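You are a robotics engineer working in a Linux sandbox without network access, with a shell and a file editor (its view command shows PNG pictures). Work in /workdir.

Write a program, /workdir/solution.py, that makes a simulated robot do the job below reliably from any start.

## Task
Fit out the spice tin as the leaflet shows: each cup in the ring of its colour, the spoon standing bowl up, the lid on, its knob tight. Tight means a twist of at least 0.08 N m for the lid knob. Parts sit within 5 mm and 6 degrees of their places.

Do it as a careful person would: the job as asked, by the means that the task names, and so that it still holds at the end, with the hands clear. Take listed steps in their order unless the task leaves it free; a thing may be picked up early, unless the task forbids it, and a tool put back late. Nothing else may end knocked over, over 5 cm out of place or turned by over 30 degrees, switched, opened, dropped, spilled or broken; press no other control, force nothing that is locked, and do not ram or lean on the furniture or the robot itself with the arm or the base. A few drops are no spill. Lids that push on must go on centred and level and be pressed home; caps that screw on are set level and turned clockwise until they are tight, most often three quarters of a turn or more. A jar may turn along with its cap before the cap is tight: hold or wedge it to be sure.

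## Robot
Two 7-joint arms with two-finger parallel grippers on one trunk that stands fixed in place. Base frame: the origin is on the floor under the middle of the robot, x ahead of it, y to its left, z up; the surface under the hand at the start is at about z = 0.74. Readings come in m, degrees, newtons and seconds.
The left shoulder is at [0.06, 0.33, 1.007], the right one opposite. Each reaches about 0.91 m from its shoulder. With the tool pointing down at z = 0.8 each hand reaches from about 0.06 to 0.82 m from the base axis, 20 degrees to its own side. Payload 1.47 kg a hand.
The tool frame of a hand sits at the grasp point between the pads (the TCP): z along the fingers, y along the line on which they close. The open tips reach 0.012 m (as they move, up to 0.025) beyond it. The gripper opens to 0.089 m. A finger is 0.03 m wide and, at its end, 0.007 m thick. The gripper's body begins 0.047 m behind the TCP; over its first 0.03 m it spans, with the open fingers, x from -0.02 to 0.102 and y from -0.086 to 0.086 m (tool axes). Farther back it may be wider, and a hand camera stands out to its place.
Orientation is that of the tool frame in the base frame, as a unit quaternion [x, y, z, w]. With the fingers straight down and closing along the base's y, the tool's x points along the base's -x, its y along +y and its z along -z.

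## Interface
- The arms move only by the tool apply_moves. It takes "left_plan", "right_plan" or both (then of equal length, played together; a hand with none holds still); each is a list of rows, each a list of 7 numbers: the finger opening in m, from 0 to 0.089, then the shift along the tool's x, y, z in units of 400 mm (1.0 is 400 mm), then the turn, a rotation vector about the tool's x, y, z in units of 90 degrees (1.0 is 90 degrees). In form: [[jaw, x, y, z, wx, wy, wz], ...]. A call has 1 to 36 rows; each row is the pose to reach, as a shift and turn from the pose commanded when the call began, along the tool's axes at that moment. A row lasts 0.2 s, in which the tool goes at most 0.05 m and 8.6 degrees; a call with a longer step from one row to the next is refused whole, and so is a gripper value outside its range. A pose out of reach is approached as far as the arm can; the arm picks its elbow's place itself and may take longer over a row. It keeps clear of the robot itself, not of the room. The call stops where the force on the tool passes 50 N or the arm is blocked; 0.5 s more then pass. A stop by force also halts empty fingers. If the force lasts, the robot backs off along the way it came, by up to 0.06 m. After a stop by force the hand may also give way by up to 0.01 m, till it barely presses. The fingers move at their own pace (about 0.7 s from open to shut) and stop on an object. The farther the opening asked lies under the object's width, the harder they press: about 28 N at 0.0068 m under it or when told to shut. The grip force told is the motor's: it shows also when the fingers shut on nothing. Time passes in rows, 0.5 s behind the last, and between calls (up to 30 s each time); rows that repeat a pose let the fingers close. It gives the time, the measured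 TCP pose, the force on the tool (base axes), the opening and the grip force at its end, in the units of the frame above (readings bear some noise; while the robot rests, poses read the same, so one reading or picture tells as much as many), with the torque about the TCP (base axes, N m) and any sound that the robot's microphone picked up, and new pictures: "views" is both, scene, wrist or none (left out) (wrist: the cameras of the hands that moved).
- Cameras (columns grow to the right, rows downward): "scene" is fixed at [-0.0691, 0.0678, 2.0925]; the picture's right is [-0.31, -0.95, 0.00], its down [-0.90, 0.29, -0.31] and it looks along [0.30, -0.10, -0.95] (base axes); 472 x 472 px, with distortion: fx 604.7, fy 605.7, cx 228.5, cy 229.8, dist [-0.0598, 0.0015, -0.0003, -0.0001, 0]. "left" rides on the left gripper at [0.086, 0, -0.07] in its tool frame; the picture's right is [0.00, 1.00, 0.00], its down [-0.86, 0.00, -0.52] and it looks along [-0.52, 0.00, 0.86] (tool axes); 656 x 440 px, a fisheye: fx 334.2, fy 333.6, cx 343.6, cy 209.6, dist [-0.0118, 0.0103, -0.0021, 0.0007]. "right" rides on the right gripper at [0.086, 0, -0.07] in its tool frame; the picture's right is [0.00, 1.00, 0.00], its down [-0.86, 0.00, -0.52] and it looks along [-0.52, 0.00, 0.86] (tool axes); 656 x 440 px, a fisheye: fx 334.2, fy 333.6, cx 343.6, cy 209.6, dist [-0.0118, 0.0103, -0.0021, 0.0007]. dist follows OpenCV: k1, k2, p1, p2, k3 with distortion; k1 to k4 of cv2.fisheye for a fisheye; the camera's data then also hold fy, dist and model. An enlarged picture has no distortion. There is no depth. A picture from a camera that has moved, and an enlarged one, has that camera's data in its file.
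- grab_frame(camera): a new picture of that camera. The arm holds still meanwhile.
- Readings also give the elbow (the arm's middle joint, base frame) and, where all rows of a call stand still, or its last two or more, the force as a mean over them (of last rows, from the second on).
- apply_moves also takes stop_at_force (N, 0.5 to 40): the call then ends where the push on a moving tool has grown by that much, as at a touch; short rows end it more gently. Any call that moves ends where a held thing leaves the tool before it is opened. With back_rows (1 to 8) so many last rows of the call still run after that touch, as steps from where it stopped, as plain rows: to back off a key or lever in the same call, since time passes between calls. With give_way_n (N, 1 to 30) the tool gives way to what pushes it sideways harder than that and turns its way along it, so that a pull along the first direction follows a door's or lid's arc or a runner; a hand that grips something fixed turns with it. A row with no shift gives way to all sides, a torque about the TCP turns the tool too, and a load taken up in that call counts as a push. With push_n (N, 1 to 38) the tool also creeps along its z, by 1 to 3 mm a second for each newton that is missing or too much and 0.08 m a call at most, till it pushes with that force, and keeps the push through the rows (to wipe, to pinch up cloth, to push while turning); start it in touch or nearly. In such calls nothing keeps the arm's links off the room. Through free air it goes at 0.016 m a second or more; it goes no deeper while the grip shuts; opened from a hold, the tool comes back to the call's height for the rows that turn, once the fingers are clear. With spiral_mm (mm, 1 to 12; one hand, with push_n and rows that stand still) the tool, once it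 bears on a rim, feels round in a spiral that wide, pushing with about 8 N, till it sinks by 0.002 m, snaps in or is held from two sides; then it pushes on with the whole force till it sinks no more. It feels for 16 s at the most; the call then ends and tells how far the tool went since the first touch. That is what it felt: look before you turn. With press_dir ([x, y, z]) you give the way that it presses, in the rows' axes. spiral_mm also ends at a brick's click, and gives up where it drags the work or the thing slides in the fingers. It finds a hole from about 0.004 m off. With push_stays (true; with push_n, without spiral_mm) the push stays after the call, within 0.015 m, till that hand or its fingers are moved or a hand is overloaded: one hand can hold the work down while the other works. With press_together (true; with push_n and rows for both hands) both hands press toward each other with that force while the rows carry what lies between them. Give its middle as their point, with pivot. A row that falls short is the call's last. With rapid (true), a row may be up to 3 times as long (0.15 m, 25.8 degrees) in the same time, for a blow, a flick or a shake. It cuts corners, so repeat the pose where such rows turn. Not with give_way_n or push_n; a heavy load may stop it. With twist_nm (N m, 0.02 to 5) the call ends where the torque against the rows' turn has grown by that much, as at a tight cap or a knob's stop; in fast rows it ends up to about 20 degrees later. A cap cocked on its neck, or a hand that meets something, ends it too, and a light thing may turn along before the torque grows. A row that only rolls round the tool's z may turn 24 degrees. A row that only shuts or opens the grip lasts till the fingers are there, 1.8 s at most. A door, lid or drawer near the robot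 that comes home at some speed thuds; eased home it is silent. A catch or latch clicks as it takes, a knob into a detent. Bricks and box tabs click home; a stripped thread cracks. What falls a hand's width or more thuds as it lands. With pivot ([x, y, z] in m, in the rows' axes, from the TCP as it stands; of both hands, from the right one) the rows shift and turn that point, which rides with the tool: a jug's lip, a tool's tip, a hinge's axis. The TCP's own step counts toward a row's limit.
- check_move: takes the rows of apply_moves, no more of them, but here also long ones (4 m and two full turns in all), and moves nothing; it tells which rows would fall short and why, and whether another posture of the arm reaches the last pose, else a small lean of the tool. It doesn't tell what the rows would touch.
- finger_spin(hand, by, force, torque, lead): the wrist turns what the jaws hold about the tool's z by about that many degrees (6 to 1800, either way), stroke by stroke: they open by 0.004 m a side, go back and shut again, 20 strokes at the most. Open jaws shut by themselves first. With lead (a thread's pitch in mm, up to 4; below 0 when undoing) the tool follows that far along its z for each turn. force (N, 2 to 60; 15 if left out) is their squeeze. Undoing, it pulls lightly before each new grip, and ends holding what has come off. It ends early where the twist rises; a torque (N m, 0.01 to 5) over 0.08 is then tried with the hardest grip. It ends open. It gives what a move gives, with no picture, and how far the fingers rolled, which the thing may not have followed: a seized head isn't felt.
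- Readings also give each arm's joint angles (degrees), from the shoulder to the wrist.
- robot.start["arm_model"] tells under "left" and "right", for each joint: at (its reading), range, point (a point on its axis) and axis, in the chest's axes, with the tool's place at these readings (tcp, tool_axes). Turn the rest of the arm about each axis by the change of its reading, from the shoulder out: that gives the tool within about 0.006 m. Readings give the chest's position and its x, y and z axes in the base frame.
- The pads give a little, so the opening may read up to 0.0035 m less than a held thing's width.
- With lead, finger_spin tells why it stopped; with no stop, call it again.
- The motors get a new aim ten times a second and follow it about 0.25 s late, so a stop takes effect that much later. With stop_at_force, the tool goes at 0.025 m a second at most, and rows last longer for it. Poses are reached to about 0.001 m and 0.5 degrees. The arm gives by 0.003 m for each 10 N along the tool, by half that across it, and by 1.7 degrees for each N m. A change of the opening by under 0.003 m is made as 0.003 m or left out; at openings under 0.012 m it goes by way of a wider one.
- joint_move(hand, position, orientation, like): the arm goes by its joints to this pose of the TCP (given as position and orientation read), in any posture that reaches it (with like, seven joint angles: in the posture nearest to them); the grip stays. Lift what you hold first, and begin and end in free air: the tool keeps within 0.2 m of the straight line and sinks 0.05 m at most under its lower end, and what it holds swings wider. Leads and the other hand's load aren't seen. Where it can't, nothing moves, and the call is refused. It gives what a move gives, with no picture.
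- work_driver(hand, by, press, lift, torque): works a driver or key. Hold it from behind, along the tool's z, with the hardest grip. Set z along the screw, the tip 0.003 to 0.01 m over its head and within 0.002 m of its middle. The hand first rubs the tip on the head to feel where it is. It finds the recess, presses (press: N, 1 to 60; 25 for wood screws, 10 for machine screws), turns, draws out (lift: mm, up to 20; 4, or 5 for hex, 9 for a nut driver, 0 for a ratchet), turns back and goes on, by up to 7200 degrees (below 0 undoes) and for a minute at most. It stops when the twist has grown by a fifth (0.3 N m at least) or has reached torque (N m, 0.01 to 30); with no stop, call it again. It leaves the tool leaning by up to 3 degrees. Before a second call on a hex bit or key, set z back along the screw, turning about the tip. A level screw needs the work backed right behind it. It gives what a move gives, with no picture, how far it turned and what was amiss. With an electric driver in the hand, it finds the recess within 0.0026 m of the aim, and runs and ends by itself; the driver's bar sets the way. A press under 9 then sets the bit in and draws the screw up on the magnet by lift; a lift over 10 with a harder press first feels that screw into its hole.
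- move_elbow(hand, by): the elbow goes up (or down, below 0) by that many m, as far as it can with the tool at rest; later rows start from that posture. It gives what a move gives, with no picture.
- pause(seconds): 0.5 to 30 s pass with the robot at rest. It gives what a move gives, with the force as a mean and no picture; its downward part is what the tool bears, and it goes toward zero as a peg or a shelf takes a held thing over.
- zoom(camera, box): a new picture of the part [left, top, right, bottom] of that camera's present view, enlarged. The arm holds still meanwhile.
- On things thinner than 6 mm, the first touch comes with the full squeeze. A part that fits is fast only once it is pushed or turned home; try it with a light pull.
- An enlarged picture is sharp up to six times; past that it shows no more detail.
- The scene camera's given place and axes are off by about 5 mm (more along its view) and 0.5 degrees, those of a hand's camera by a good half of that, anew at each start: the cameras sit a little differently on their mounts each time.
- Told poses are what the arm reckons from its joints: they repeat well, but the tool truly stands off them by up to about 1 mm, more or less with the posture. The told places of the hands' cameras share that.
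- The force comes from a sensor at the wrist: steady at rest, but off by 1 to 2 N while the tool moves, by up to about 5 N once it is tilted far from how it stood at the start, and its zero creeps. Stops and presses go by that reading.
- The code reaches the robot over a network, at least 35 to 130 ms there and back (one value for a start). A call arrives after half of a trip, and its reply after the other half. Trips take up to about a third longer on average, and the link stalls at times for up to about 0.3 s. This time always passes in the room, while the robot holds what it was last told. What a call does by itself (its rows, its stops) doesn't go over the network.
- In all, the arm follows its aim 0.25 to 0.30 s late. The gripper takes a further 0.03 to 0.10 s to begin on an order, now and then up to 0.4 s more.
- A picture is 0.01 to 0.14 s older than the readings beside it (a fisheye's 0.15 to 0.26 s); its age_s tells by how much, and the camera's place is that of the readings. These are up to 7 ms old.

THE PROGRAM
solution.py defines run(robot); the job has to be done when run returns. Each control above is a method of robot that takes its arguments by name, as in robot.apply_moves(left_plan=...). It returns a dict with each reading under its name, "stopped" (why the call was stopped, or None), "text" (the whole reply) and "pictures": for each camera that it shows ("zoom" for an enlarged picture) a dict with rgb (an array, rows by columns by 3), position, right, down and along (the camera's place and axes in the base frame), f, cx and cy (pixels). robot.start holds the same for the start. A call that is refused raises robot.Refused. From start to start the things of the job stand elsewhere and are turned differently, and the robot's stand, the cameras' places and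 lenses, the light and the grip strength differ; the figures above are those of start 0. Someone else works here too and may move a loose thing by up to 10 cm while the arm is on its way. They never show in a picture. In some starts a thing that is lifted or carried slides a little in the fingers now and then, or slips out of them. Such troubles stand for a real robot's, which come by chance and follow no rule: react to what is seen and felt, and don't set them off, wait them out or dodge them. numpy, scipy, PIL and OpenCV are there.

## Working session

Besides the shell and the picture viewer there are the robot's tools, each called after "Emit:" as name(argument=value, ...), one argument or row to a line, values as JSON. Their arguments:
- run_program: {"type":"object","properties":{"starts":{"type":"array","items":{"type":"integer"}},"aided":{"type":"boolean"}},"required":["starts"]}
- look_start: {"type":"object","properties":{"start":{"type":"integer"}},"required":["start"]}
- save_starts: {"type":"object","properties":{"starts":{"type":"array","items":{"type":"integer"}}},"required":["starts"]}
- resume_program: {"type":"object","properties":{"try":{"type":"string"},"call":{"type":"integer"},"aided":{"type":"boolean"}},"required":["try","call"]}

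Start 0 reads:
clock: 0.0
left_position: [0.4007, 0.2315, 1.0462]
left_orientation: [0.0, 1.0, 0.0, 0.001]
left_ft_force: [0.0, 0.0, 0.0]
left_moment: [0.0, 0.0, 0.0]
left_finger_gap: 0.0888
left_gripper_force: 0.0
left_joint angles: [81.9, -41.8, -47.5, 125.6, -29.6, 86.0, -135.0]
left_elbow: [0.0741, 0.5028, 1.2491]
right_position: [0.384, -0.0769, 1.0702]
right_orientation: [0.0, 1.0, 0.001, 0.001]
right_ft_force: [0.0, 0.0, 0.0]
right_moment: [0.0, 0.0, 0.0]
right_finger_gap: 0.0888
right_gripper_force: 0.1
right_joint angles: [43.6, -13.3, -4.9, 113.9, -1.2, 79.3, -140.9]
right_elbow: [0.051, -0.345, 1.3039]
chest position: [-0.0001, -0.0002, 1.007]
chest axes: [[1.0, 0.0, 0.0], [0.0, 1.0, 0.0], [0.0, 0.0, 1.0]]
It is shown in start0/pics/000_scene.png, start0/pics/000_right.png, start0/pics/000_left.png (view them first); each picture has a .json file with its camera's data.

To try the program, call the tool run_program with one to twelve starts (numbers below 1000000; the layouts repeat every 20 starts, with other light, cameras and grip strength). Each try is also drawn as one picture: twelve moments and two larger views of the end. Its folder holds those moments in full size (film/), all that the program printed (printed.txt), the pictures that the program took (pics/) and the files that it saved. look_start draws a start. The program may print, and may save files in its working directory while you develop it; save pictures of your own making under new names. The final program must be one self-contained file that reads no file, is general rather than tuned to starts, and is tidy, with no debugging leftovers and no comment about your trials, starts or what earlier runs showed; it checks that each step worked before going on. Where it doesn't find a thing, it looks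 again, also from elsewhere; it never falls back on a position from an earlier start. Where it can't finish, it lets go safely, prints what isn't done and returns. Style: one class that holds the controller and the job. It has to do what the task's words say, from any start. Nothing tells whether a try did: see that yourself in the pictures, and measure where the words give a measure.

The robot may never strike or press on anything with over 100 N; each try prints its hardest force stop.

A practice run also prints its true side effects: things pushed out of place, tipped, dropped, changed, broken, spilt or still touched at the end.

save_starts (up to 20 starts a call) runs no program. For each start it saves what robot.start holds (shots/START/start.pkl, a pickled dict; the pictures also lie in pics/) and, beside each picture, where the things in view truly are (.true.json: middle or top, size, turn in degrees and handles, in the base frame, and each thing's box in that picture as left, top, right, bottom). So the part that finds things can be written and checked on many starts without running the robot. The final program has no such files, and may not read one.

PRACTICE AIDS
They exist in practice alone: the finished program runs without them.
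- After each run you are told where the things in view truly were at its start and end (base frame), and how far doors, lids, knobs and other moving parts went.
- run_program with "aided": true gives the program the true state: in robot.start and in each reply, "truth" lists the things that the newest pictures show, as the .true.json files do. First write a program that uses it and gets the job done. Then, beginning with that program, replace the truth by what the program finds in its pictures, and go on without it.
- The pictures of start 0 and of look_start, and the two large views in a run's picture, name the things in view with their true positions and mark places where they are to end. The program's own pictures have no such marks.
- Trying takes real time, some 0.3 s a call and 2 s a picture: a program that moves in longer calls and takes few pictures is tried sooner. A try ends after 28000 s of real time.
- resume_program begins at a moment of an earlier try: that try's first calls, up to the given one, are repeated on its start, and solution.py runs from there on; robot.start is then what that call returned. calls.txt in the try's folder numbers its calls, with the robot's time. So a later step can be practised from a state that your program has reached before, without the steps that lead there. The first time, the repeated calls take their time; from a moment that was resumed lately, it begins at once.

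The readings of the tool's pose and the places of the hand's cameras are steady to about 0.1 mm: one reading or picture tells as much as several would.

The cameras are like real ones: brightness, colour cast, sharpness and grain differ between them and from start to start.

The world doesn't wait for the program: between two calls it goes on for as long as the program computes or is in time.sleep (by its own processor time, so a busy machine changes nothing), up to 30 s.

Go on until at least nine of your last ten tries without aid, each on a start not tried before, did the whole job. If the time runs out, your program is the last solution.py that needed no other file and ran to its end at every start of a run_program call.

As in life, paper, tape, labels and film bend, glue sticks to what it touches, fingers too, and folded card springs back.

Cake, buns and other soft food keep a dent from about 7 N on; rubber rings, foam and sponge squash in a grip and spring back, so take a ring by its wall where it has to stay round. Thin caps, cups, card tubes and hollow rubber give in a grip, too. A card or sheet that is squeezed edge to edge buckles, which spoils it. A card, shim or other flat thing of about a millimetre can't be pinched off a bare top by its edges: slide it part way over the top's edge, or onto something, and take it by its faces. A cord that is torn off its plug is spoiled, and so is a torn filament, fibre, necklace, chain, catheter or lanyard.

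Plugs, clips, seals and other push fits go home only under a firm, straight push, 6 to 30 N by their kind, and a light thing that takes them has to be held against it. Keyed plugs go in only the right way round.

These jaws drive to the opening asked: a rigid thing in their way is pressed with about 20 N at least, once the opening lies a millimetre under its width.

```bash
cd /workdir; ls -laR . | head -50; cat start0/pics/*.json; nproc; free -g; python3 -V; python3 -c "import cv2, scipy, numpy; print(cv2.__version__, scipy.__version__, numpy.__version__)"; pip list 2>/dev/null
```

```text
.:
total 16
drwxr-xr-x  4 agent agent 4096 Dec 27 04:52 .
drwxr-xr-x 22 root  root  4096 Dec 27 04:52 ..
drwxr-xr-x  2 agent agent 4096 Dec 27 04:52 pics
drwxr-xr-x  3 agent agent 4096 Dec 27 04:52 start0

./pics:
total 8
drwxr-xr-x 2 agent agent 4096 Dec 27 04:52 .
drwxr-xr-x 4 agent agent 4096 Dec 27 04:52 ..

./start0:
total 12
drwxr-xr-x 3 agent agent 4096 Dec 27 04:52 .
drwxr-xr-x 4 agent agent 4096 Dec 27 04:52 ..
drwxr-xr-x 2 agent agent 4096 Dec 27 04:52 pics

./start0/pics:
total 1156
drwxr-xr-x 2 agent agent   4096 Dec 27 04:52 .
drwxr-xr-x 3 agent agent   4096 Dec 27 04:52 ..
-rw-r--r-- 1 agent agent    271 Jan  1  1970 000_left.json
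-rw-r--r-- 1 agent agent 445834 Jan  1  1970 000_left.png
-rw-r--r-- 1 agent agent    273 Jan  1  1970 000_right.json
-rw-r--r-- 1 agent agent 415114 Jan  1  1970 000_right.png
-rw-r--r-- 1 agent agent    277 Jan  1  1970 000_scene.json
-rw-r--r-- 1 agent agent 295365 Jan  1  1970 000_scene.png
{"position": [0.3147, 0.2316, 1.1155], "right": [-0.0018, 1.0, 0.001], "down": [0.8559, 0.0011, 0.5172], "along": [0.5172, 0.0017, -0.8559], "f": 334.2, "cx": 343.6, "cy": 209.6, "fy": 333.6, "dist": [-0.0118, 0.0103, -0.0021, 0.0007], "model": "fisheye", "age_s": 0.245}{"position": [0.2969, -0.076, 1.1393], "right": [-0.0005, 1.0, 0.0019], "down": [0.8561, -0.0005, 0.5169], "along": [0.5169, 0.0019, -0.8561], "f": 334.2, "cx": 343.6, "cy": 209.6, "fy": 333.6, "dist": [-0.0118, 0.0103, -0.0021, 0.0007], "model": "fisheye", "age_s": 0.238}{"position": [-0.0691, 0.0678, 2.0925], "right": [-0.3084, -0.9513, 0.0], "down": [-0.9039, 0.293, -0.3115], "along": [0.2963, -0.096, -0.9503], "f": 604.7, "cx": 228.5, "cy": 229.8, "fy": 605.7, "dist": [-0.0598, 0.0015, -0.0003, -0.0001, 0], "model": "radial", "age_s": 0.03}2
               total        used        free      shared  buff/cache   available
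Mem:               3           0           3           0           0           3
Swap:              0           0           0
Python 3.13.15
4.12.0 1.16.1 2.3.5
```

View /workdir/start0/pics/000_scene.png

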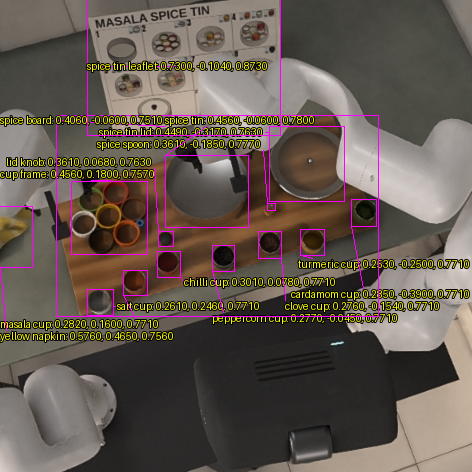

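View /workdir/start0/pics/000_right.png

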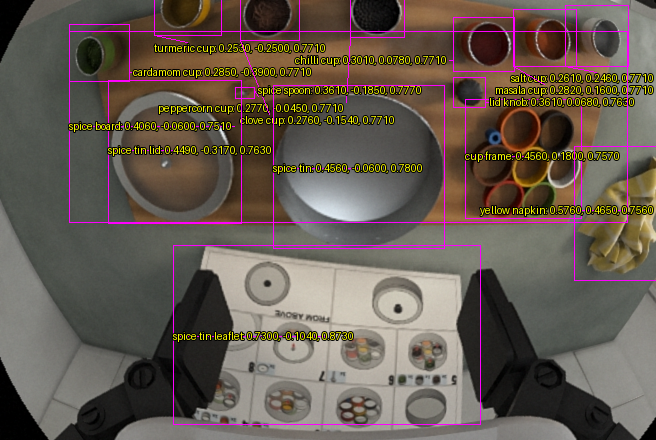

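View /workdir/start0/pics/000_left.png

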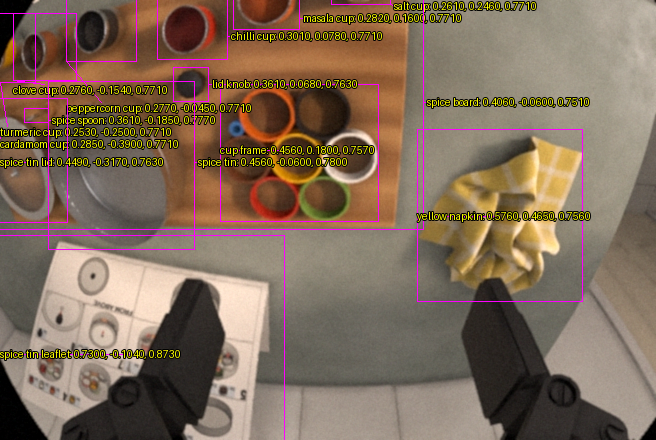

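Emit:
save_starts(
  starts=[0,1,2,3,4,5,6,7,8,9,10,11,12,13,14,15,16,17,18,19],
)

```text
shots/0: start.pkl, pics/000_scene.true.json, pics/000_right.true.json, pics/000_left.true.json
shots/1: start.pkl, pics/000_scene.true.json, pics/000_right.true.json, pics/000_left.true.json
shots/2: start.pkl, pics/000_scene.true.json, pics/000_right.true.json, pics/000_left.true.json
shots/3: start.pkl, pics/000_scene.true.json, pics/000_right.true.json, pics/000_left.true.json
shots/4: start.pkl, pics/000_scene.true.json, pics/000_right.true.json, pics/000_left.true.json
shots/5: start.pkl, pics/000_scene.true.json, pics/000_right.true.json, pics/000_left.true.json
shots/6: start.pkl, pics/000_scene.true.json, pics/000_right.true.json, pics/000_left.true.json
shots/7: start.pkl, pics/000_scene.true.json, pics/000_right.true.json, pics/000_left.true.json
shots/8: start.pkl, pics/000_scene.true.json, pics/000_right.true.json, pics/000_left.true.json
shots/9: start.pkl, pics/000_scene.true.json, pics/000_right.true.json, pics/000_left.true.json
shots/10: start.pkl, pics/000_scene.true.json, pics/000_right.true.json, pics/000_left.true.json
shots/11: start.pkl, pics/000_scene.true.json, pics/000_right.true.json, pics/000_left.true.json
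shots/12: start.pkl, pics/000_scene.true.json, pics/000_right.true.json, pics/000_left.true.json
shots/13: start.pkl, pics/000_scene.true.json, pics/000_right.true.json, pics/000_left.true.json
shots/14: start.pkl, pics/000_scene.true.json, pics/000_right.true.json, pics/000_left.true.json
shots/15: start.pkl, pics/000_scene.true.json, pics/000_right.true.json, pics/000_left.true.json
shots/16: start.pkl, pics/000_scene.true.json, pics/000_right.true.json, pics/000_left.true.json
shots/17: start.pkl, pics/000_scene.true.json, pics/000_right.true.json, pics/000_left.true.json
shots/18: start.pkl, pics/000_scene.true.json, pics/000_right.true.json, pics/000_left.true.json
shots/19: start.pkl, pics/000_scene.true.json, pics/000_right.true.json, pics/000_left.true.json
```

Emit:
look_start(
  start=1,
)

```text
clock: 0.0
left_position: [0.4485, 0.1124, 1.0325]
left_orientation: [-0.001, 1.0, -0.001, -0.001]
left_ft_force: [0.0, 0.0, 0.0]
left_moment: [0.0, 0.0, 0.0]
left_finger_gap: 0.0889
left_gripper_force: 0.0
left_joint angles: [36.9, -6.5, -7.3, 113.2, -0.8, 73.3, -150.0]
left_elbow: [0.0791, 0.3239, 1.304]
right_position: [0.4249, -0.1837, 1.0342]
right_orientation: [0.0, 1.0, 0.0, 0.0]
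right_ft_force: [0.0, 0.0, 0.0]
right_moment: [0.0, 0.0, 0.0]
right_finger_gap: 0.0889
right_gripper_force: 0.2
right_joint angles: [65.9, -21.7, -37.5, 122.5, -13.5, 75.4, -146.1]
right_elbow: [0.061, -0.407, 1.2949]
chest position: [-0.0, -0.0, 1.007]
chest axes: [[1.0, 0.0004, 0.0], [-0.0004, 1.0, 0.0], [0.0, 0.0, 1.0]]
pictures: runs/002_start1/pics/000_scene.png, runs/002_start1/pics/000_right.png, runs/002_start1/pics/000_left.png
```

```bash
cd /workdir; cat shots/0/pics/000_scene.true.json; echo; cat shots/0/pics/000_right.true.json; ls shots/0/pics; python3 -c "
import pickle
d=pickle.load(open('shots/0/start.pkl','rb'))
for k,v in d.items():
    if k=='pictures':
        for c,p in v.items(): print(c,{a:(b if a!='rgb' else b.shape) for a,b in p.items()})
    else: print(k,v)
"
```

```text
{"time_s": 0.0, "things": [{"name": "cup frame", "centre": [0.456, 0.18, 0.757], "size": [0.181, 0.165, 0.016], "yaw": -90.0, "tilt": 0, "foot_top_z": [0.749, 0.765], "box": [71, 181, 147, 254]}, {"name": "turmeric cup", "centre": [0.253, -0.25, 0.771], "size": [0.05, 0.05, 0.044], "yaw": 149.0, "tilt": 0, "foot_top_z": [0.749, 0.793], "box": [300, 229, 324, 255]}, {"name": "chilli cup", "centre": [0.301, 0.078, 0.771], "size": [0.05, 0.05, 0.044], "yaw": -93.0, "tilt": 0, "foot_top_z": [0.749, 0.793], "box": [157, 251, 180, 277]}, {"name": "cardamom cup", "centre": [0.285, -0.39, 0.771], "size": [0.05, 0.05, 0.044], "yaw": 126.0, "tilt": 0, "foot_top_z": [0.749, 0.793], "box": [351, 199, 376, 226]}, {"name": "salt cup", "centre": [0.261, 0.246, 0.771], "size": [0.05, 0.05, 0.044], "yaw": 64.0, "tilt": 0, "foot_top_z": [0.749, 0.793], "box": [87, 289, 113, 315]}, {"name": "peppercorn cup", "centre": [0.277, -0.045, 0.771], "size": [0.05, 0.05, 0.044], "yaw": -178.0, "tilt":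 0, "foot_top_z": [0.749, 0.793], "box": [212, 245, 234, 271]}, {"name": "masala cup", "centre": [0.282, 0.16, 0.771], "size": [0.05, 0.05, 0.044], "yaw": 97.0, "tilt": 0, "foot_top_z": [0.749, 0.793], "box": [123, 270, 147, 295]}, {"name": "clove cup", "centre": [0.276, -0.154, 0.771], "size": [0.05, 0.05, 0.044], "yaw": 74.0, "tilt": 0, "foot_top_z": [0.749, 0.793], "box": [258, 231, 281, 258]}, {"name": "spice spoon", "centre": [0.361, -0.185, 0.777], "size": [0.018, 0.006, 0.056], "yaw": -90.0, "tilt": 0, "foot_top_z": [0.749, 0.805], "box": [267, 203, 275, 210]}, {"name": "spice tin lid", "centre": [0.449, -0.317, 0.763], "size": [0.198, 0.198, 0.028], "yaw": -176.0, "tilt": 0, "foot_top_z": [0.749, 0.776], "box": [269, 126, 344, 201]}, {"name": "lid knob", "centre": [0.361, 0.068, 0.763], "size": [0.032, 0.032, 0.028], "yaw": -90.0, "tilt": 0, "foot_top_z": [0.749, 0.777], "box": [158, 231, 173, 246]}, {"name": "spice tin", "centre": [0.456, -0.06, 0.78], "size": [0.191, 0.191, 0.062], "yaw": -90.0, "tilt": 0, "foot_top_z": [0.749, 0.811], "box": [165, 155, 248, 227]}, {"name": "spice board", "centre": [0.406, -0.06, 0.751], "size": [0.72, 0.31, 0.023], "yaw": -90.0, "tilt": 0, "foot_top_z": [0.74, 0.763], "box": [56, 115, 378, 316]}, {"name": "yellow napkin", "centre": [0.576, 0.465, 0.756], "corners": [[0.49, 0.376, 0.744], [0.583, 0.336, 0.741], [0.658, 0.529, 0.763], [0.444, 0.572, 0.741]], "top_z": 0.798, "own_corners": [[0.617, 0.5, 0.741], [0.66, 0.397, 0.75], [0.583, 0.336, 0.741], [0.444, 0.572, 0.741]], "lies_open": 0.34, "box": [-20, 206, 32, 267]}, {"name": "spice tin leaflet", "centre": [0.73, -0.104, 0.873], "size": [0.42, 0.193, 0.265], "yaw": -99.0, "tilt": 0, "foot_top_z": [0.74, 1.005], "box": [87, -6, 280, 135]}]}
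{"time_s": 0.0, "things": [{"name": "cup frame", "centre": [0.456, 0.18, 0.757], "size": [0.181, 0.165, 0.016], "yaw": -90.0, "tilt": 0, "foot_top_z": [0.749, 0.765], "box": [465, 99, 581, 218]}, {"name": "turmeric cup", "centre": [0.253, -0.25, 0.771], "size": [0.05, 0.05, 0.044], "yaw": 149.0, "tilt": 0, "foot_top_z": [0.749, 0.793], "box": [154, -24, 221, 35]}, {"name": "chilli cup", "centre": [0.301, 0.078, 0.771], "size": [0.05, 0.05, 0.044], "yaw": -93.0, "tilt": 0, "foot_top_z": [0.749, 0.793], "box": [453, 17, 514, 71]}, {"name": "cardamom cup", "centre": [0.285, -0.39, 0.771], "size": [0.05, 0.05, 0.044], "yaw": 126.0, "tilt": 0, "foot_top_z": [0.749, 0.793], "box": [69, 24, 129, 81]}, {"name": "salt cup", "centre": [0.261, 0.246, 0.771], "size": [0.05, 0.05, 0.044], "yaw": 64.0, "tilt": 0, "foot_top_z": [0.749, 0.793], "box": [565, 5, 628, 66]}, {"name": "peppercorn cup", "centre": [0.277, -0.045, 0.771], "size": [0.05, 0.05, 0.044], "yaw": -178.0, "tilt": 0, "foot_top_z": [0.749, 0.793], "box": [350, -12, 404, 37]}, {"name": "masala cup", "centre": [0.282, 0.16, 0.771], "size": [0.05, 0.05, 0.044], "yaw": 97.0, "tilt": 0, "foot_top_z": [0.749, 0.793], "box": [513, 9, 576, 66]}, {"name": "clove cup", "centre": [0.276, -0.154, 0.771], "size": [0.05, 0.05, 0.044], "yaw": 74.0, "tilt": 0, "foot_top_z": [0.749, 0.793], "box": [240, -12, 299, 40]}, {"name": "spice spoon", "centre": [0.361, -0.185, 0.777], "size": [0.018, 0.006, 0.056], "yaw": -90.0, "tilt": 0, "foot_top_z": [0.749, 0.805], "box": [235, 87, 254, 98]}, {"name": "spice tin lid", "centre": [0.449, -0.317, 0.763], "size": [0.198, 0.198, 0.028], "yaw": -176.0, "tilt": 0, "foot_top_z": [0.749, 0.776], "box": [108, 80, 241, 223]}, {"name": "lid knob", "centre": [0.361, 0.068, 0.763], "size": [0.032, 0.032,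 0.028], "yaw": -90.0, "tilt": 0, "foot_top_z": [0.749, 0.777], "box": [453, 77, 485, 107]}, {"name": "spice tin", "centre": [0.456, -0.06, 0.78], "size": [0.191, 0.191, 0.062], "yaw": -90.0, "tilt": 0, "foot_top_z": [0.749, 0.811], "box": [273, 85, 444, 248]}, {"name": "spice board", "centre": [0.406, -0.06, 0.751], "size": [0.72, 0.31, 0.023], "yaw": -90.0, "tilt": 0, "foot_top_z": [0.74, 0.763], "box": [69, 31, 627, 222]}, {"name": "yellow napkin", "centre": [0.576, 0.465, 0.756], "corners": [[0.49, 0.376, 0.744], [0.583, 0.336, 0.741], [0.658, 0.529, 0.763], [0.444, 0.572, 0.741]], "top_z": 0.798, "own_corners": [[0.617, 0.5, 0.741], [0.66, 0.397, 0.75], [0.583, 0.336, 0.741], [0.444, 0.572, 0.741]], "lies_open": 0.34, "box": [574, 146, 675, 280]}, {"name": "spice tin leaflet", "centre": [0.73, -0.104, 0.873], "size": [0.42, 0.193, 0.265], "yaw": -99.0, "tilt": 0, "foot_top_z": [0.74, 1.005], "box": [173, 245, 480, 424]}]}000_left.json
000_left.png
000_left.true.json
000_right.json
000_right.png
000_right.true.json
000_scene.json
000_scene.png
000_scene.true.json
stopped None
text clock: 0.0
left_position: [0.4007, 0.2315, 1.0462]
left_orientation: [0.0, 1.0, 0.0, 0.001]
left_ft_force: [0.0, 0.0, 0.0]
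left_moment: [0.0, 0.0, 0.0]
left_finger_gap: 0.0888
left_gripper_force: 0.0
left_joint angles: [81.9, -41.8, -47.5, 125.6, -29.6, 86.0, -135.0]
left_elbow: [0.0741, 0.5028, 1.2491]
right_position: [0.384, -0.0769, 1.0702]
right_orientation: [0.0, 1.0, 0.001, 0.001]
right_ft_force: [0.0, 0.0, 0.0]
right_moment: [0.0, 0.0, 0.0]
right_finger_gap: 0.0888
right_gripper_force: 0.1
right_joint angles: [43.6, -13.3, -4.9, 113.9, -1.2, 79.3, -140.9]
right_elbow: [0.051, -0.345, 1.3039]
chest position: [-0.0001, -0.0002, 1.007]
chest axes: [[1.0, 0.0, 0.0], [0.0, 1.0, 0.0], [0.0, 0.0, 1.0]]
clock 0.0
left_position [0.4007, 0.2315, 1.0462]
left_orientation [0.0, 1.0, 0.0, 0.001]
left_ft_force [0.0, 0.0, 0.0]
left_moment [0.0, 0.0, 0.0]
left_finger_gap 0.0888
left_gripper_force 0.0
left_joint angles [81.9, -41.8, -47.5, 125.6, -29.6, 86.0, -135.0]
left_elbow [0.0741, 0.5028, 1.2491]
right_position [0.384, -0.0769, 1.0702]
right_orientation [0.0, 1.0, 0.001, 0.001]
right_ft_force [0.0, 0.0, 0.0]
right_moment [0.0, 0.0, 0.0]
right_finger_gap 0.0888
right_gripper_force 0.1
right_joint angles [43.6, -13.3, -4.9, 113.9, -1.2, 79.3, -140.9]
right_elbow [0.051, -0.345, 1.3039]
chest position [-0.0001, -0.0002, 1.007]
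chest axes [[1.0, 0.0, 0.0], [0.0, 1.0, 0.0], [0.0, 0.0, 1.0]]
scene {'position': array([-0.0691,  0.0678,  2.0925]), 'right': array([-0.3084, -0.9513,  0.    ]), 'down': array([-0.9039,  0.293 , -0.3115]), 'along': array([ 0.2963, -0.096 , -0.9503]), 'f': 604.7, 'cx': 228.5, 'cy': 229.8, 'fy': 605.7, 'dist': array([-0.0598,  0.0015, -0.0003, -0.0001,  0.    ]), 'model': 'radial', 'age_s': 0.03, 'rgb': (472, 472, 3)}
right {'position': array([ 0.2969, -0.076 ,  1.1393]), 'right': array([-5.0e-04,  1.0e+00,  1.9e-03]), 'down': array([ 8.561e-01, -5.000e-04,  5.169e-01]), 'along': array([ 0.5169,  0.0019, -0.8561]), 'f': 334.2, 'cx': 343.6, 'cy': 209.6, 'fy': 333.6, 'dist': array([-0.0118,  0.0103, -0.0021,  0.0007]), 'model': 'fisheye', 'age_s': 0.238, 'rgb': (440, 656, 3)}
left {'position': array([0.3147, 0.2316, 1.1155]), 'right': array([-0.0018,  1.    ,  0.001 ]), 'down': array([0.8559, 0.0011, 0.5172]), 'along': array([ 0.5172,  0.0017, -0.8559]), 'f': 334.2, 'cx': 343.6, 'cy': 209.6, 'fy': 333.6, 'dist': array([-0.0118,  0.0103, -0.0021,  0.0007]), 'model': 'fisheye', 'age_s': 0.245, 'rgb': (440, 656, 3)}
arm_model {'left': {'at': [81.88, -41.81, -47.52, 125.62, -29.59, 86.03, -135.02], 'range': [[-175.0, 175.0], [-116.0, 118.0], [-175.0, 175.0], [-3.0, 181.0], [-175.0, 175.0], [-95.0, 178.0], [-175.0, 175.0]], 'point': [[0.06, 0.33, 0.0], [0.06, 0.33, 0.0], [0.0324, 0.5234, 0.2184], [0.0745, 0.5027, 0.242], [0.3466, 0.2851, 0.286], [0.3466, 0.2851, 0.286], [0.4005, 0.2314, 0.1891]], 'axis': [[0.0, 0.0, -1.0], [0.99, 0.1413, 0.0], [0.0942, -0.66, -0.7454], [0.5909, 0.6396, -0.4916], [-0.7061, 0.7048, 0.0681], [0.7065, 0.7077, 0.0012], [-0.0016, -0.0001, 1.0]], 'slides': [False, False, False, False, False, False, False], 'tcp': [0.4007, 0.2314, 0.0393], 'tool_axes':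 [[-1.0, -0.0005, -0.0016], [-0.0005, 1.0, 0.0001], [0.0016, 0.0001, -1.0]]}, 'right': {'at': [43.61, -13.29, -4.94, 113.9, -1.15, 79.27, -140.94], 'range': [[-175.0, 175.0], [-116.0, 118.0], [-175.0, 175.0], [-3.0, 181.0], [-175.0, 175.0], [-95.0, 178.0], [-175.0, 175.0]], 'point': [[0.06, -0.33, 0.0], [0.06, -0.33, 0.0], [0.0112, -0.3765, 0.2851], [0.0512, -0.3446, 0.2972], [0.3248, -0.1249, 0.31], [0.3248, -0.1249, 0.31], [0.384, -0.077, 0.2131]], 'axis': [[0.0, 0.0, 1.0], [-0.6898, 0.724, 0.0], [-0.1665, -0.1586, 0.9732], [-0.6265, 0.7791, 0.0198], [0.7636, 0.6187, -0.1848], [-0.6296, 0.777, 0.0], [0.0011, 0.0009, -1.0]], 'slides': [False, False, False, False, False, False, False], 'tcp': [0.3841, -0.0768, 0.0633], 'tool_axes': [[-1.0, 0.0007, -0.0011], [0.0007, 1.0, 0.0009], [0.0011, 0.0009, -1.0]]}}
```

View /workdir/runs/002_start1/pics/000_scene.png

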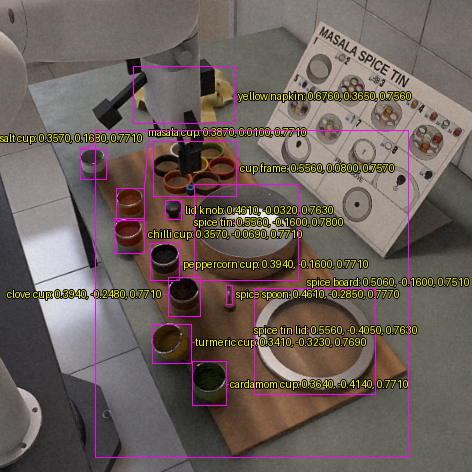

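```bash
cd /workdir; cat > tab.py <<'E'
import json,pickle,numpy as np
for s in range(20):
    d=pickle.load(open(f'shots/{s}/start.pkl','rb'))
    T={}
    for c in ['scene','left','right']:
        for t in json.load(open(f'shots/{s}/pics/000_{c}.true.json'))['things']: T[t['name']]=t
    p=d['pictures']['scene']
    print('==',s,'L',d['left_position'],'R',d['right_position'],'cam',p['position'],p['along'],p['f'],p['rgb'].shape,p['model'], d['pictures']['left']['rgb'].shape,d['pictures']['left']['f'],d['pictures']['left']['model'], d['chest position'])
    for n,t in T.items():
        print('   ',n,t['centre'],t.get('size'),t.get('yaw'),t.get('tilt'),t.get('foot_top_z'))
E
python3 tab.py | head -150
```

```text
== 0 L [0.4007, 0.2315, 1.0462] R [0.384, -0.0769, 1.0702] cam [-0.0691  0.0678  2.0925] [ 0.2963 -0.096  -0.9503] 604.7 (472, 472, 3) radial (440, 656, 3) 334.2 fisheye [-0.0001, -0.0002, 1.007]
    cup frame [0.456, 0.18, 0.757] [0.181, 0.165, 0.016] -90.0 0 [0.749, 0.765]
    turmeric cup [0.253, -0.25, 0.771] [0.05, 0.05, 0.044] 149.0 0 [0.749, 0.793]
    chilli cup [0.301, 0.078, 0.771] [0.05, 0.05, 0.044] -93.0 0 [0.749, 0.793]
    cardamom cup [0.285, -0.39, 0.771] [0.05, 0.05, 0.044] 126.0 0 [0.749, 0.793]
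    salt cup [0.261, 0.246, 0.771] [0.05, 0.05, 0.044] 64.0 0 [0.749, 0.793]
    peppercorn cup [0.277, -0.045, 0.771] [0.05, 0.05, 0.044] -178.0 0 [0.749, 0.793]
    masala cup [0.282, 0.16, 0.771] [0.05, 0.05, 0.044] 97.0 0 [0.749, 0.793]
    clove cup [0.276, -0.154, 0.771] [0.05, 0.05, 0.044] 74.0 0 [0.749, 0.793]
    spice spoon [0.361, -0.185, 0.777] [0.018, 0.006, 0.056] -90.0 0 [0.749, 0.805]
    spice tin lid [0.449, -0.317, 0.763] [0.198, 0.198, 0.028] -176.0 0 [0.749, 0.776]
    lid knob [0.361, 0.068, 0.763] [0.032, 0.032, 0.028] -90.0 0 [0.749, 0.777]
    spice tin [0.456, -0.06, 0.78] [0.191, 0.191, 0.062] -90.0 0 [0.749, 0.811]
    spice board [0.406, -0.06, 0.751] [0.72, 0.31, 0.023] -90.0 0 [0.74, 0.763]
    yellow napkin [0.576, 0.465, 0.756] None None None None
    spice tin leaflet [0.73, -0.104, 0.873] [0.42, 0.193, 0.265] -99.0 0 [0.74, 1.005]
== 1 L [0.4485, 0.1124, 1.0325] R [0.4249, -0.1837, 1.0342] cam [ 0.2111 -0.7954  1.5106] [ 0.3092  0.6305 -0.712 ] 551.9 (472, 472, 3) radial (440, 656, 3) 334.2 fisheye [-0.0, -0.0, 1.007]
    cup frame [0.556, 0.08, 0.757] [0.181, 0.165, 0.016] -90.0 0 [0.749, 0.765]
    turmeric cup [0.341, -0.323, 0.769] [0.05, 0.05, 0.044] 20.0 20 [0.737, 0.8]
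    chilli cup [0.357, -0.069, 0.771] [0.05, 0.05, 0.044] -161.0 0 [0.749, 0.793]
    cardamom cup [0.364, -0.414, 0.771] [0.05, 0.05, 0.044] -7.0 0 [0.749, 0.793]
    salt cup [0.357, 0.168, 0.771] [0.05, 0.05, 0.044] -87.0 0 [0.749, 0.793]
    peppercorn cup [0.394, -0.16, 0.771] [0.05, 0.05, 0.044] -90.0 0 [0.749, 0.793]
    masala cup [0.387, 0.01, 0.771] [0.05, 0.05, 0.044] -166.0 0 [0.749, 0.793]
    clove cup [0.394, -0.248, 0.771] [0.05, 0.05, 0.044] -90.0 0 [0.749, 0.793]
    spice spoon [0.461, -0.285, 0.777] [0.018, 0.006, 0.056] -90.0 0 [0.749, 0.805]
    spice tin lid [0.556, -0.405, 0.763] [0.198, 0.198, 0.028] -90.0 0 [0.749, 0.776]
    lid knob [0.461, -0.032, 0.763] [0.032, 0.032, 0.028] -90.0 0 [0.749, 0.777]
    spice tin [0.556, -0.16, 0.78] [0.191, 0.191, 0.062] -90.0 0 [0.749, 0.811]
    spice board [0.506, -0.16, 0.751] [0.72, 0.31, 0.023] -90.0 0 [0.74, 0.763]
    yellow napkin [0.676, 0.365, 0.756] None None None None
== 2 L [0.3782, 0.1022, 1.0661] R [0.505, -0.3346, 1.0465] cam [0.0037 0.8342 1.5181] [ 0.4159 -0.733  -0.5383] 604.7 (472, 472, 3) radial (440, 656, 3) 334.2 fisheye [-0.0, -0.0001, 1.0069]
    cup frame [0.556, 0.08, 0.757] [0.181, 0.165, 0.016] -90.0 0 [0.749, 0.765]
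    turmeric cup [0.377, -0.354, 0.771] [0.05, 0.05, 0.044] -4.0 0 [0.749, 0.793]
    chilli cup [0.394, -0.072, 0.771] [0.05, 0.05, 0.044] -90.0 0 [0.749, 0.793]
    cardamom cup [0.36, -0.471, 0.771] [0.05, 0.05, 0.044] 165.0 0 [0.749, 0.793]
    salt cup [0.424, 0.057, 0.771] [0.05, 0.05, 0.044] 48.0 0 [0.749, 0.793]
    peppercorn cup [0.37, -0.162, 0.771] [0.05, 0.05, 0.044] -113.0 0 [0.749, 0.793]
    masala cup [0.34, 0.014, 0.768] [0.05, 0.05, 0.044] -89.0 20 [0.739, 0.798]
    clove cup [0.394, -0.248, 0.771] [0.05, 0.05, 0.044] -90.0 0 [0.749, 0.793]
    spice spoon [0.461, -0.285, 0.777] [0.018, 0.006, 0.056] -90.0 0 [0.749, 0.805]
    spice tin lid [0.556, -0.405, 0.763] [0.198, 0.198, 0.028] -90.0 0 [0.749, 0.776]
    lid knob [0.461, -0.032, 0.763] [0.032, 0.032, 0.028] -90.0 0 [0.749, 0.777]
    spice tin [0.556, -0.16, 0.78] [0.191, 0.191, 0.062] -90.0 0 [0.749, 0.811]
    spice board [0.506, -0.16, 0.751] [0.72, 0.31, 0.023] -90.0 0 [0.74, 0.763]
    spice tin leaflet [0.834, -0.136, 0.873] [0.42, 0.193, 0.265] -81.0 0 [0.74, 1.005]
== 3 L [0.4018, 0.2296, 1.0699] R [0.3635, -0.1457, 1.1058] cam [-0.2387  0.224   1.5179] [ 0.6389 -0.2967 -0.7098] 529.3 (472, 472, 3) radial (440, 656, 3) 334.2 fisheye [-0.0002, -0.0, 1.0069]
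    cup frame [0.465, 0.164, 0.757] [0.181, 0.165, 0.016] -112.0 0 [0.749, 0.765]
    turmeric cup [0.276, -0.286, 0.771] [0.05, 0.05, 0.044] 1.0 0 [0.749, 0.793]
    chilli cup [0.259, -0.02, 0.771] [0.05, 0.05, 0.044] 36.0 0 [0.749, 0.793]
    cardamom cup [0.294, -0.374, 0.771] [0.05, 0.05, 0.044] -90.0 0 [0.749, 0.793]
    salt cup [0.253, 0.176, 0.771] [0.05, 0.05, 0.044] -59.0 0 [0.749, 0.793]
    peppercorn cup [0.253, -0.108, 0.771] [0.05, 0.05, 0.044] 89.0 0 [0.749, 0.793]
    masala cup [0.242, 0.084, 0.769] [0.05, 0.05, 0.044] 73.0 22 [0.737, 0.801]
    clove cup [0.294, -0.198, 0.771] [0.05, 0.05, 0.044] -90.0 0 [0.749, 0.793]
    spice spoon [0.361, -0.235, 0.777] [0.018, 0.006, 0.056] -90.0 0 [0.749, 0.805]
    spice tin lid [0.456, -0.355, 0.763] [0.198, 0.198, 0.028] -90.0 0 [0.749, 0.776]
    lid knob [0.361, 0.018, 0.763] [0.032, 0.032, 0.028] -90.0 0 [0.749, 0.777]
    spice tin [0.456, -0.11, 0.78] [0.191, 0.191, 0.062] -90.0 0 [0.749, 0.811]
    spice board [0.406, -0.11, 0.751] [0.72, 0.31, 0.023] -90.0 0 [0.74, 0.763]
    yellow napkin [0.576, 0.415, 0.756] None None None None
== 4 L [0.4729, 0.4636, 1.0414] R [0.4542, -0.089, 1.0056] cam [ 0.2441 -0.6299  1.5639] [ 0.2209  0.5704 -0.7911] 582.9 (472, 472, 3) radial (440, 656, 3) 334.2 fisheye [0.0001, -0.0001, 1.007]
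    cup frame [0.456, 0.23, 0.757] [0.181, 0.165, 0.016] -90.0 0 [0.749, 0.765]
    turmeric cup [0.257, -0.191, 0.771] [0.05, 0.05, 0.044] -124.0 0 [0.749, 0.793]
    chilli cup [0.294, 0.078, 0.771] [0.05, 0.05, 0.044] -90.0 0 [0.749, 0.793]
    cardamom cup [0.256, -0.293, 0.771] [0.05, 0.05, 0.044] -146.0 0 [0.749, 0.793]
    salt cup [0.242, 0.327, 0.769] [0.05, 0.05, 0.044] -56.0 23 [0.735, 0.803]
    peppercorn cup [0.294, -0.01, 0.771] [0.05, 0.05, 0.044] -90.0 0 [0.749, 0.793]
    masala cup [0.273, 0.163, 0.771] [0.05, 0.05, 0.044] 57.0 0 [0.749, 0.793]
    clove cup [0.294, -0.098, 0.771] [0.05, 0.05, 0.044] -90.0 0 [0.749, 0.793]
    spice spoon [0.361, -0.135, 0.777] [0.018, 0.006, 0.056] -90.0 0 [0.749, 0.805]
    spice tin lid [0.456, -0.255, 0.763] [0.198, 0.198, 0.028] -90.0 0 [0.749, 0.776]
    lid knob [0.361, 0.118, 0.763] [0.032, 0.032, 0.028] -90.0 0 [0.749, 0.777]
    spice tin [0.456, -0.01, 0.78] [0.191, 0.191, 0.062] -90.0 0 [0.749, 0.811]
    spice board [0.406, -0.01, 0.751] [0.72, 0.31, 0.023] -90.0 0 [0.74, 0.763]
    yellow napkin [0.576, 0.515, 0.756] None None None None
    spice tin leaflet [0.755, -0.029, 0.873] [0.42, 0.193, 0.265] -87.0 0 [0.74, 1.005]
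== 5 L [0.4268, 0.1786, 1.0078] R [0.4909, -0.244, 0.999] cam [0.0411 0.3424 1.642 ] [ 0.2797 -0.4613 -0.842 ] 523.2 (472, 472, 3) radial (440, 656, 3) 334.2 fisheye [-0.0001, 0.0, 1.007]
    cup frame [0.456, 0.08, 0.757] [0.181, 0.165, 0.016] -90.0 0 [0.749, 0.765]
    turmeric cup [0.277, -0.41, 0.771] [0.05, 0.05, 0.044] 151.0 0 [0.749, 0.793]
    chilli cup [0.241, -0.042, 0.769] [0.05, 0.05, 0.044] 22.0 20 [0.737, 0.801]
    cardamom cup [0.313, -0.508, 0.771] [0.05, 0.05, 0.044] -103.0 0 [0.749, 0.793]
    salt cup [0.303, 0.189, 0.771] [0.05, 0.05, 0.044] -28.0 0 [0.749, 0.793]
    peppercorn cup [0.294, -0.16, 0.771] [0.05, 0.05, 0.044] -90.0 0 [0.749, 0.793]
    masala cup [0.292, 0.072, 0.771] [0.05, 0.05, 0.044] 71.0 0 [0.749, 0.793]
    clove cup [0.272, -0.321, 0.771] [0.05, 0.05, 0.044] -63.0 0 [0.749, 0.793]
    spice spoon [0.361, -0.285, 0.777] [0.018, 0.006, 0.056] -90.0 0 [0.749, 0.805]
    spice tin lid [0.456, -0.405, 0.763] [0.198, 0.198, 0.028] -90.0 0 [0.749, 0.776]
    lid knob [0.317, -0.021, 0.763] [0.032, 0.032, 0.028] 0.0 0 [0.749, 0.777]
    spice tin [0.456, -0.16, 0.78] [0.191, 0.191, 0.062] -90.0 0 [0.749, 0.811]
    spice tin leaflet [0.693, -0.181, 0.873] [0.42, 0.193, 0.265] -85.0 0 [0.74, 1.005]
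    spice board [0.406, -0.16, 0.751] [0.72, 0.31, 0.023] -90.0 0 [0.74, 0.763]
    yellow napkin [0.576, 0.365, 0.756] None None None None
== 6 L [0.4522, 0.4541, 1.0143] R [0.463, -0.0092, 1.085] cam [ 0.2258 -0.6577  1.5369] [ 0.174   0.6643 -0.7269] 520.4 (472, 472, 3) radial (440, 656, 3) 334.2 fisheye [0.0001, -0.0, 1.007]
    cup frame [0.456, 0.23, 0.757] [0.181, 0.165, 0.016] -90.0 0 [0.749, 0.765]
    turmeric cup [0.294, -0.186, 0.771] [0.05, 0.05, 0.044] -90.0 0 [0.749, 0.793]
    chilli cup [0.294, 0.078, 0.771] [0.05, 0.05, 0.044] -90.0 0 [0.749, 0.793]
    cardamom cup [0.314, -0.298, 0.771] [0.05, 0.05, 0.044] 88.0 0 [0.749, 0.793]
    salt cup [0.306, 0.241, 0.771] [0.05, 0.05, 0.044] 77.0 0 [0.749, 0.793]
    peppercorn cup [0.282, -0.019, 0.771] [0.05, 0.05, 0.044] -123.0 0 [0.749, 0.793]
    masala cup [0.294, 0.166, 0.771] [0.05, 0.05, 0.044] -90.0 0 [0.749, 0.793]
    clove cup [0.294, -0.098, 0.771] [0.05, 0.05, 0.044] -90.0 0 [0.749, 0.793]
    spice spoon [0.361, -0.135, 0.777] [0.018, 0.006, 0.056] -90.0 0 [0.749, 0.805]
    spice tin lid [0.456, -0.255, 0.763] [0.198, 0.198, 0.028] -90.0 0 [0.749, 0.776]
    lid knob [0.286, 0.311, 0.763] [0.032, 0.032, 0.028] -18.0 0 [0.749, 0.777]
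    yellow napkin [0.576, 0.515, 0.756] None None None None
    spice tin [0.456, -0.01, 0.78] [0.191, 0.191, 0.062] -90.0 0 [0.749, 0.811]
    spice board [0.406, -0.01, 0.751] [0.72, 0.31, 0.023] -90.0 0 [0.74, 0.763]
    spice tin leaflet [0.719, -0.056, 0.873] [0.42, 0.193, 0.265] -89.0 0 [0.74, 1.005]
== 7 L [0.3694, 0.1303, 1.0936] R [0.413, -0.2087, 1.0394] cam [0.1575 0.5802 1.3792] [ 0.4048 -0.6991 -0.5894] 532.8 (472, 472, 3) radial (440, 656, 3) 334.2 fisheye [-0.0001, 0.0001, 1.007]
    cup frame [0.578, 0.157, 0.757] [0.181, 0.165, 0.016] 87.0 0 [0.749, 0.765]
    turmeric cup [0.414, -0.329, 0.771] [0.05, 0.05, 0.044] 122.0 0 [0.749, 0.793]
    chilli cup [0.444, -0.022, 0.771] [0.05, 0.05, 0.044] -90.0 0 [0.749, 0.793]
    cardamom cup [0.439, -0.443, 0.771] [0.05, 0.05, 0.044] 105.0 0 [0.749, 0.793]
    salt cup [0.417, 0.191, 0.771] [0.05, 0.05, 0.044] 140.0 0 [0.749, 0.793]
    peppercorn cup [0.409, -0.112, 0.771] [0.05, 0.05, 0.044] 162.0 0 [0.749, 0.793]
    masala cup [0.425, 0.071, 0.771] [0.05, 0.05, 0.044] -11.0 0 [0.749, 0.793]
    clove cup [0.406, -0.208, 0.771] [0.05, 0.05, 0.044] -149.0 0 [0.749, 0.793]
    spice spoon [0.511, -0.235, 0.777] [0.018, 0.006, 0.056] -90.0 0 [0.749, 0.805]
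    spice tin lid [0.606, -0.355, 0.763] [0.198, 0.198, 0.028] -90.0 0 [0.749, 0.776]
    lid knob [0.511, 0.018, 0.763] [0.032, 0.032, 0.028] -90.0 0 [0.749, 0.777]
    spice board [0.556, -0.11, 0.751] [0.72, 0.31, 0.023] -90.0 0 [0.74, 0.763]
    spice tin [0.606, -0.11, 0.78] [0.191, 0.191, 0.062] -90.0 0 [0.749, 0.811]
== 8 L [0.3958, 0.31, 1.0438] R [0.4916, -0.1041, 1.0093] cam [0.2915 0.7551 1.388 ] [ 0.1362 -0.7477 -0.6499] 417.2 (472, 472, 3) radial (440, 656, 3) 334.2 fisheye [0.0, -0.0001, 1.007]
    cup frame [0.506, 0.23, 0.757] [0.181, 0.165, 0.016] -90.0 0 [0.749, 0.765]
    turmeric cup [0.314, -0.19, 0.771] [0.05, 0.05, 0.044] 178.0 0 [0.749, 0.793]
    chilli cup [0.344, 0.078, 0.771] [0.05, 0.05, 0.044] -90.0 0 [0.749, 0.793]
    cardamom cup [0.365, -0.257, 0.771] [0.05, 0.05, 0.044] -178.0 0 [0.749, 0.793]
    salt cup [0.357, 0.279, 0.771] [0.05, 0.05, 0.044] 35.0 0 [0.749, 0.793]
    peppercorn cup [0.344, -0.01, 0.771] [0.05, 0.05, 0.044] -90.0 0 [0.749, 0.793]
    masala cup [0.313, 0.157, 0.771] [0.05, 0.05, 0.044] 107.0 0 [0.749, 0.793]
    clove cup [0.325, -0.109, 0.771] [0.05, 0.05, 0.044] 126.0 0 [0.749, 0.793]
    spice spoon [0.411, -0.135, 0.777] [0.018, 0.006, 0.056] -90.0 0 [0.749, 0.805]
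    spice tin lid [0.506, -0.255, 0.763] [0.198, 0.198, 0.028] -90.0 0 [0.749, 0.776]
    lid knob [0.411, 0.118, 0.763] [0.032, 0.032, 0.028] -90.0 0 [0.749, 0.777]
    spice tin [0.506, -0.01, 0.78] [0.191, 0.191, 0.062] -90.0 0 [0.749, 0.811]
    spice board [0.456, -0.01, 0.751] [0.72, 0.31, 0.023] -90.0 0 [0.74, 0.763]
    spice tin leaflet [0.761, 0.117, 0.873] [0.42, 0.193, 0.265] -97.0 0 [0.74, 1.005]
    yellow napkin [0.626, 0.515, 0.756] None None None None
== 9 L [0.4311, 0.2926, 1.044] R [0.385, -0.07, 1.0651] cam [0.3611 0.7609 1.3673] [ 0.0434 -0.8058 -0.5906] 436.9 (472, 472, 3) radial (440, 656, 3) 334.2 fisheye [0.0001, 0.0, 1.0071]
    cup frame [0.506, 0.23, 0.757] [0.181, 0.165, 0.016] -90.0 0 [0.749, 0.765]
    turmeric cup [0.344, -0.186, 0.771] [0.05, 0.05, 0.044] -90.0 0 [0.749, 0.793]
    chilli cup [0.338, 0.063, 0.771] [0.05, 0.05, 0.044] 93.0 0 [0.749, 0.793]
    cardamom cup [0.329, -0.309, 0.771] [0.05, 0.05, 0.044] -180.0 0 [0.749, 0.793]
    salt cup [0.374, 0.264, 0.771] [0.05, 0.05, 0.044] 73.0 0 [0.749, 0.793]
    peppercorn cup [0.347, -0.024, 0.771] [0.05, 0.05, 0.044] -102.0 0 [0.749, 0.793]
    masala cup [0.291, 0.231, 0.769] [0.05, 0.05, 0.044] 7.0 21 [0.738, 0.799]
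    clove cup [0.344, -0.098, 0.771] [0.05, 0.05, 0.044] -90.0 0 [0.749, 0.793]
    spice spoon [0.411, -0.135, 0.777] [0.018, 0.006, 0.056] -90.0 0 [0.749, 0.805]
    spice tin lid [0.506, -0.255, 0.763] [0.198, 0.198, 0.028] -90.0 0 [0.749, 0.776]Traceback (most recent call last):
  File "/workdir/tab.py", line 10, in <module>
    print('   ',n,t['centre'],t.get('size'),t.get('yaw'),t.get('tilt'),t.get('foot_top_z'))
    ~~~~~^^^^^^^^^^^^^^^^^^^^^^^^^^^^^^^^^^^^^^^^^^^^^^^^^^^^^^^^^^^^^^^^^^^^^^^^^^^^^^^^^^
BrokenPipeError: [Errno 32] Broken pipe
```

```bash
cd /workdir; python3 -c "
import pickle,numpy as np,cv2
ims=[]
for s in range(20):
    d=pickle.load(open(f'shots/{s}/start.pkl','rb'))
    im=d['pictures']['scene']['rgb']
    ims.append(cv2.resize(im,(400,400),interpolation=cv2.INTER_AREA))
M=np.vstack([np.hstack(ims[i*5:i*5+5]) for i in range(4)])
cv2.imwrite('pics/all_scene.png',M[:,:,::-1])
"; python3 tab.py | grep ==
```

```text
== 0 L [0.4007, 0.2315, 1.0462] R [0.384, -0.0769, 1.0702] cam [-0.0691  0.0678  2.0925] [ 0.2963 -0.096  -0.9503] 604.7 (472, 472, 3) radial (440, 656, 3) 334.2 fisheye [-0.0001, -0.0002, 1.007]
== 1 L [0.4485, 0.1124, 1.0325] R [0.4249, -0.1837, 1.0342] cam [ 0.2111 -0.7954  1.5106] [ 0.3092  0.6305 -0.712 ] 551.9 (472, 472, 3) radial (440, 656, 3) 334.2 fisheye [-0.0, -0.0, 1.007]
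== 2 L [0.3782, 0.1022, 1.0661] R [0.505, -0.3346, 1.0465] cam [0.0037 0.8342 1.5181] [ 0.4159 -0.733  -0.5383] 604.7 (472, 472, 3) radial (440, 656, 3) 334.2 fisheye [-0.0, -0.0001, 1.0069]
== 3 L [0.4018, 0.2296, 1.0699] R [0.3635, -0.1457, 1.1058] cam [-0.2387  0.224   1.5179] [ 0.6389 -0.2967 -0.7098] 529.3 (472, 472, 3) radial (440, 656, 3) 334.2 fisheye [-0.0002, -0.0, 1.0069]
== 4 L [0.4729, 0.4636, 1.0414] R [0.4542, -0.089, 1.0056] cam [ 0.2441 -0.6299  1.5639] [ 0.2209  0.5704 -0.7911] 582.9 (472, 472, 3) radial (440, 656, 3) 334.2 fisheye [0.0001, -0.0001, 1.007]
== 5 L [0.4268, 0.1786, 1.0078] R [0.4909, -0.244, 0.999] cam [0.0411 0.3424 1.642 ] [ 0.2797 -0.4613 -0.842 ] 523.2 (472, 472, 3) radial (440, 656, 3) 334.2 fisheye [-0.0001, 0.0, 1.007]
== 6 L [0.4522, 0.4541, 1.0143] R [0.463, -0.0092, 1.085] cam [ 0.2258 -0.6577  1.5369] [ 0.174   0.6643 -0.7269] 520.4 (472, 472, 3) radial (440, 656, 3) 334.2 fisheye [0.0001, -0.0, 1.007]
== 7 L [0.3694, 0.1303, 1.0936] R [0.413, -0.2087, 1.0394] cam [0.1575 0.5802 1.3792] [ 0.4048 -0.6991 -0.5894] 532.8 (472, 472, 3) radial (440, 656, 3) 334.2 fisheye [-0.0001, 0.0001, 1.007]
== 8 L [0.3958, 0.31, 1.0438] R [0.4916, -0.1041, 1.0093] cam [0.2915 0.7551 1.388 ] [ 0.1362 -0.7477 -0.6499] 417.2 (472, 472, 3) radial (440, 656, 3) 334.2 fisheye [0.0, -0.0001, 1.007]
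== 9 L [0.4311, 0.2926, 1.044] R [0.385, -0.07, 1.0651] cam [0.3611 0.7609 1.3673] [ 0.0434 -0.8058 -0.5906] 436.9 (472, 472, 3) radial (440, 656, 3) 334.2 fisheye [0.0001, 0.0, 1.0071]
== 10 L [0.3566, 0.1626, 1.0891] R [0.428, -0.1769, 1.0329] cam [0.0769 0.2876 1.6599] [ 0.3631 -0.4441 -0.8191] 510.8 (472, 472, 3) radial (440, 656, 3) 334.2 fisheye [-0.0, 0.0002, 1.007]
== 11 L [0.4, 0.2326, 1.102] R [0.4479, -0.1153, 1.0068] cam [ 0.3725 -0.6945  1.5488] [ 0.1053  0.656  -0.7474] 410.4 (472, 472, 3) radial (440, 656, 3) 334.2 fisheye [-0.0001, -0.0002, 1.0071]
== 12 L [0.4609, 0.4014, 1.0123] R [0.3899, -0.0339, 1.0543] cam [ 0.1941 -0.6377  1.4697] [ 0.3855  0.6184 -0.6848] 521.0 (472, 472, 3) radial (440, 656, 3) 334.2 fisheye [-0.0001, 0.0, 1.0069]
== 13 L [0.3832, 0.3719, 1.0903] R [0.4613, -0.03, 1.0196] cam [ 0.4286 -0.5628  1.6097] [ 0.0496  0.5863 -0.8086] 462.6 (472, 472, 3) radial (440, 656, 3) 334.2 fisheye [0.0, 0.0001, 1.0069]
== 14 L [0.3806, 0.3133, 1.0806] R [0.5418, -0.0674, 1.0368] cam [0.4681 0.5439 1.6176] [-0.0501 -0.5616 -0.8259] 391.3 (472, 472, 3) radial (440, 656, 3) 334.2 fisheye [-0.0002, 0.0, 1.007]
== 15 L [0.4685, 0.2571, 1.0233] R [0.4269, -0.1769, 1.0346] cam [0.2902 0.4238 1.641 ] [ 0.106  -0.5201 -0.8475] 424.5 (472, 472, 3) radial (440, 656, 3) 334.2 fisheye [-0.0, -0.0001, 1.0069]
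== 16 L [0.3597, 0.2906, 1.091] R [0.4628, 0.0059, 1.0414] cam [0.1667 0.9987 1.6429] [ 0.1269 -0.75   -0.6491] 604.7 (472, 472, 3) radial (440, 656, 3) 334.2 fisheye [0.0, -0.0, 1.007]
== 17 L [0.4042, 0.2257, 1.0602] R [0.4345, -0.1601, 1.0611] cam [ 0.2127 -0.6322  1.5734] [ 0.3458  0.5294 -0.7747] 551.0 (472, 472, 3) radial (440, 656, 3) 334.2 fisheye [-0.0, -0.0, 1.0071]
== 18 L [0.4342, 0.1605, 1.0492] R [0.4393, -0.1454, 1.0064] cam [0.1674 0.8361 1.6549] [ 0.2804 -0.6808 -0.6767] 604.7 (472, 472, 3) radial (440, 656, 3) 334.2 fisheye [-0.0, 0.0002, 1.007]
== 19 L [0.3525, 0.1703, 1.0958] R [0.4185, -0.1968, 1.0654] cam [0.1587 0.0235 1.7658] [ 0.2356 -0.157  -0.9591] 408.2 (472, 472, 3) radial (440, 656, 3) 334.2 fisheye [0.0001, -0.0001, 1.0069]
```

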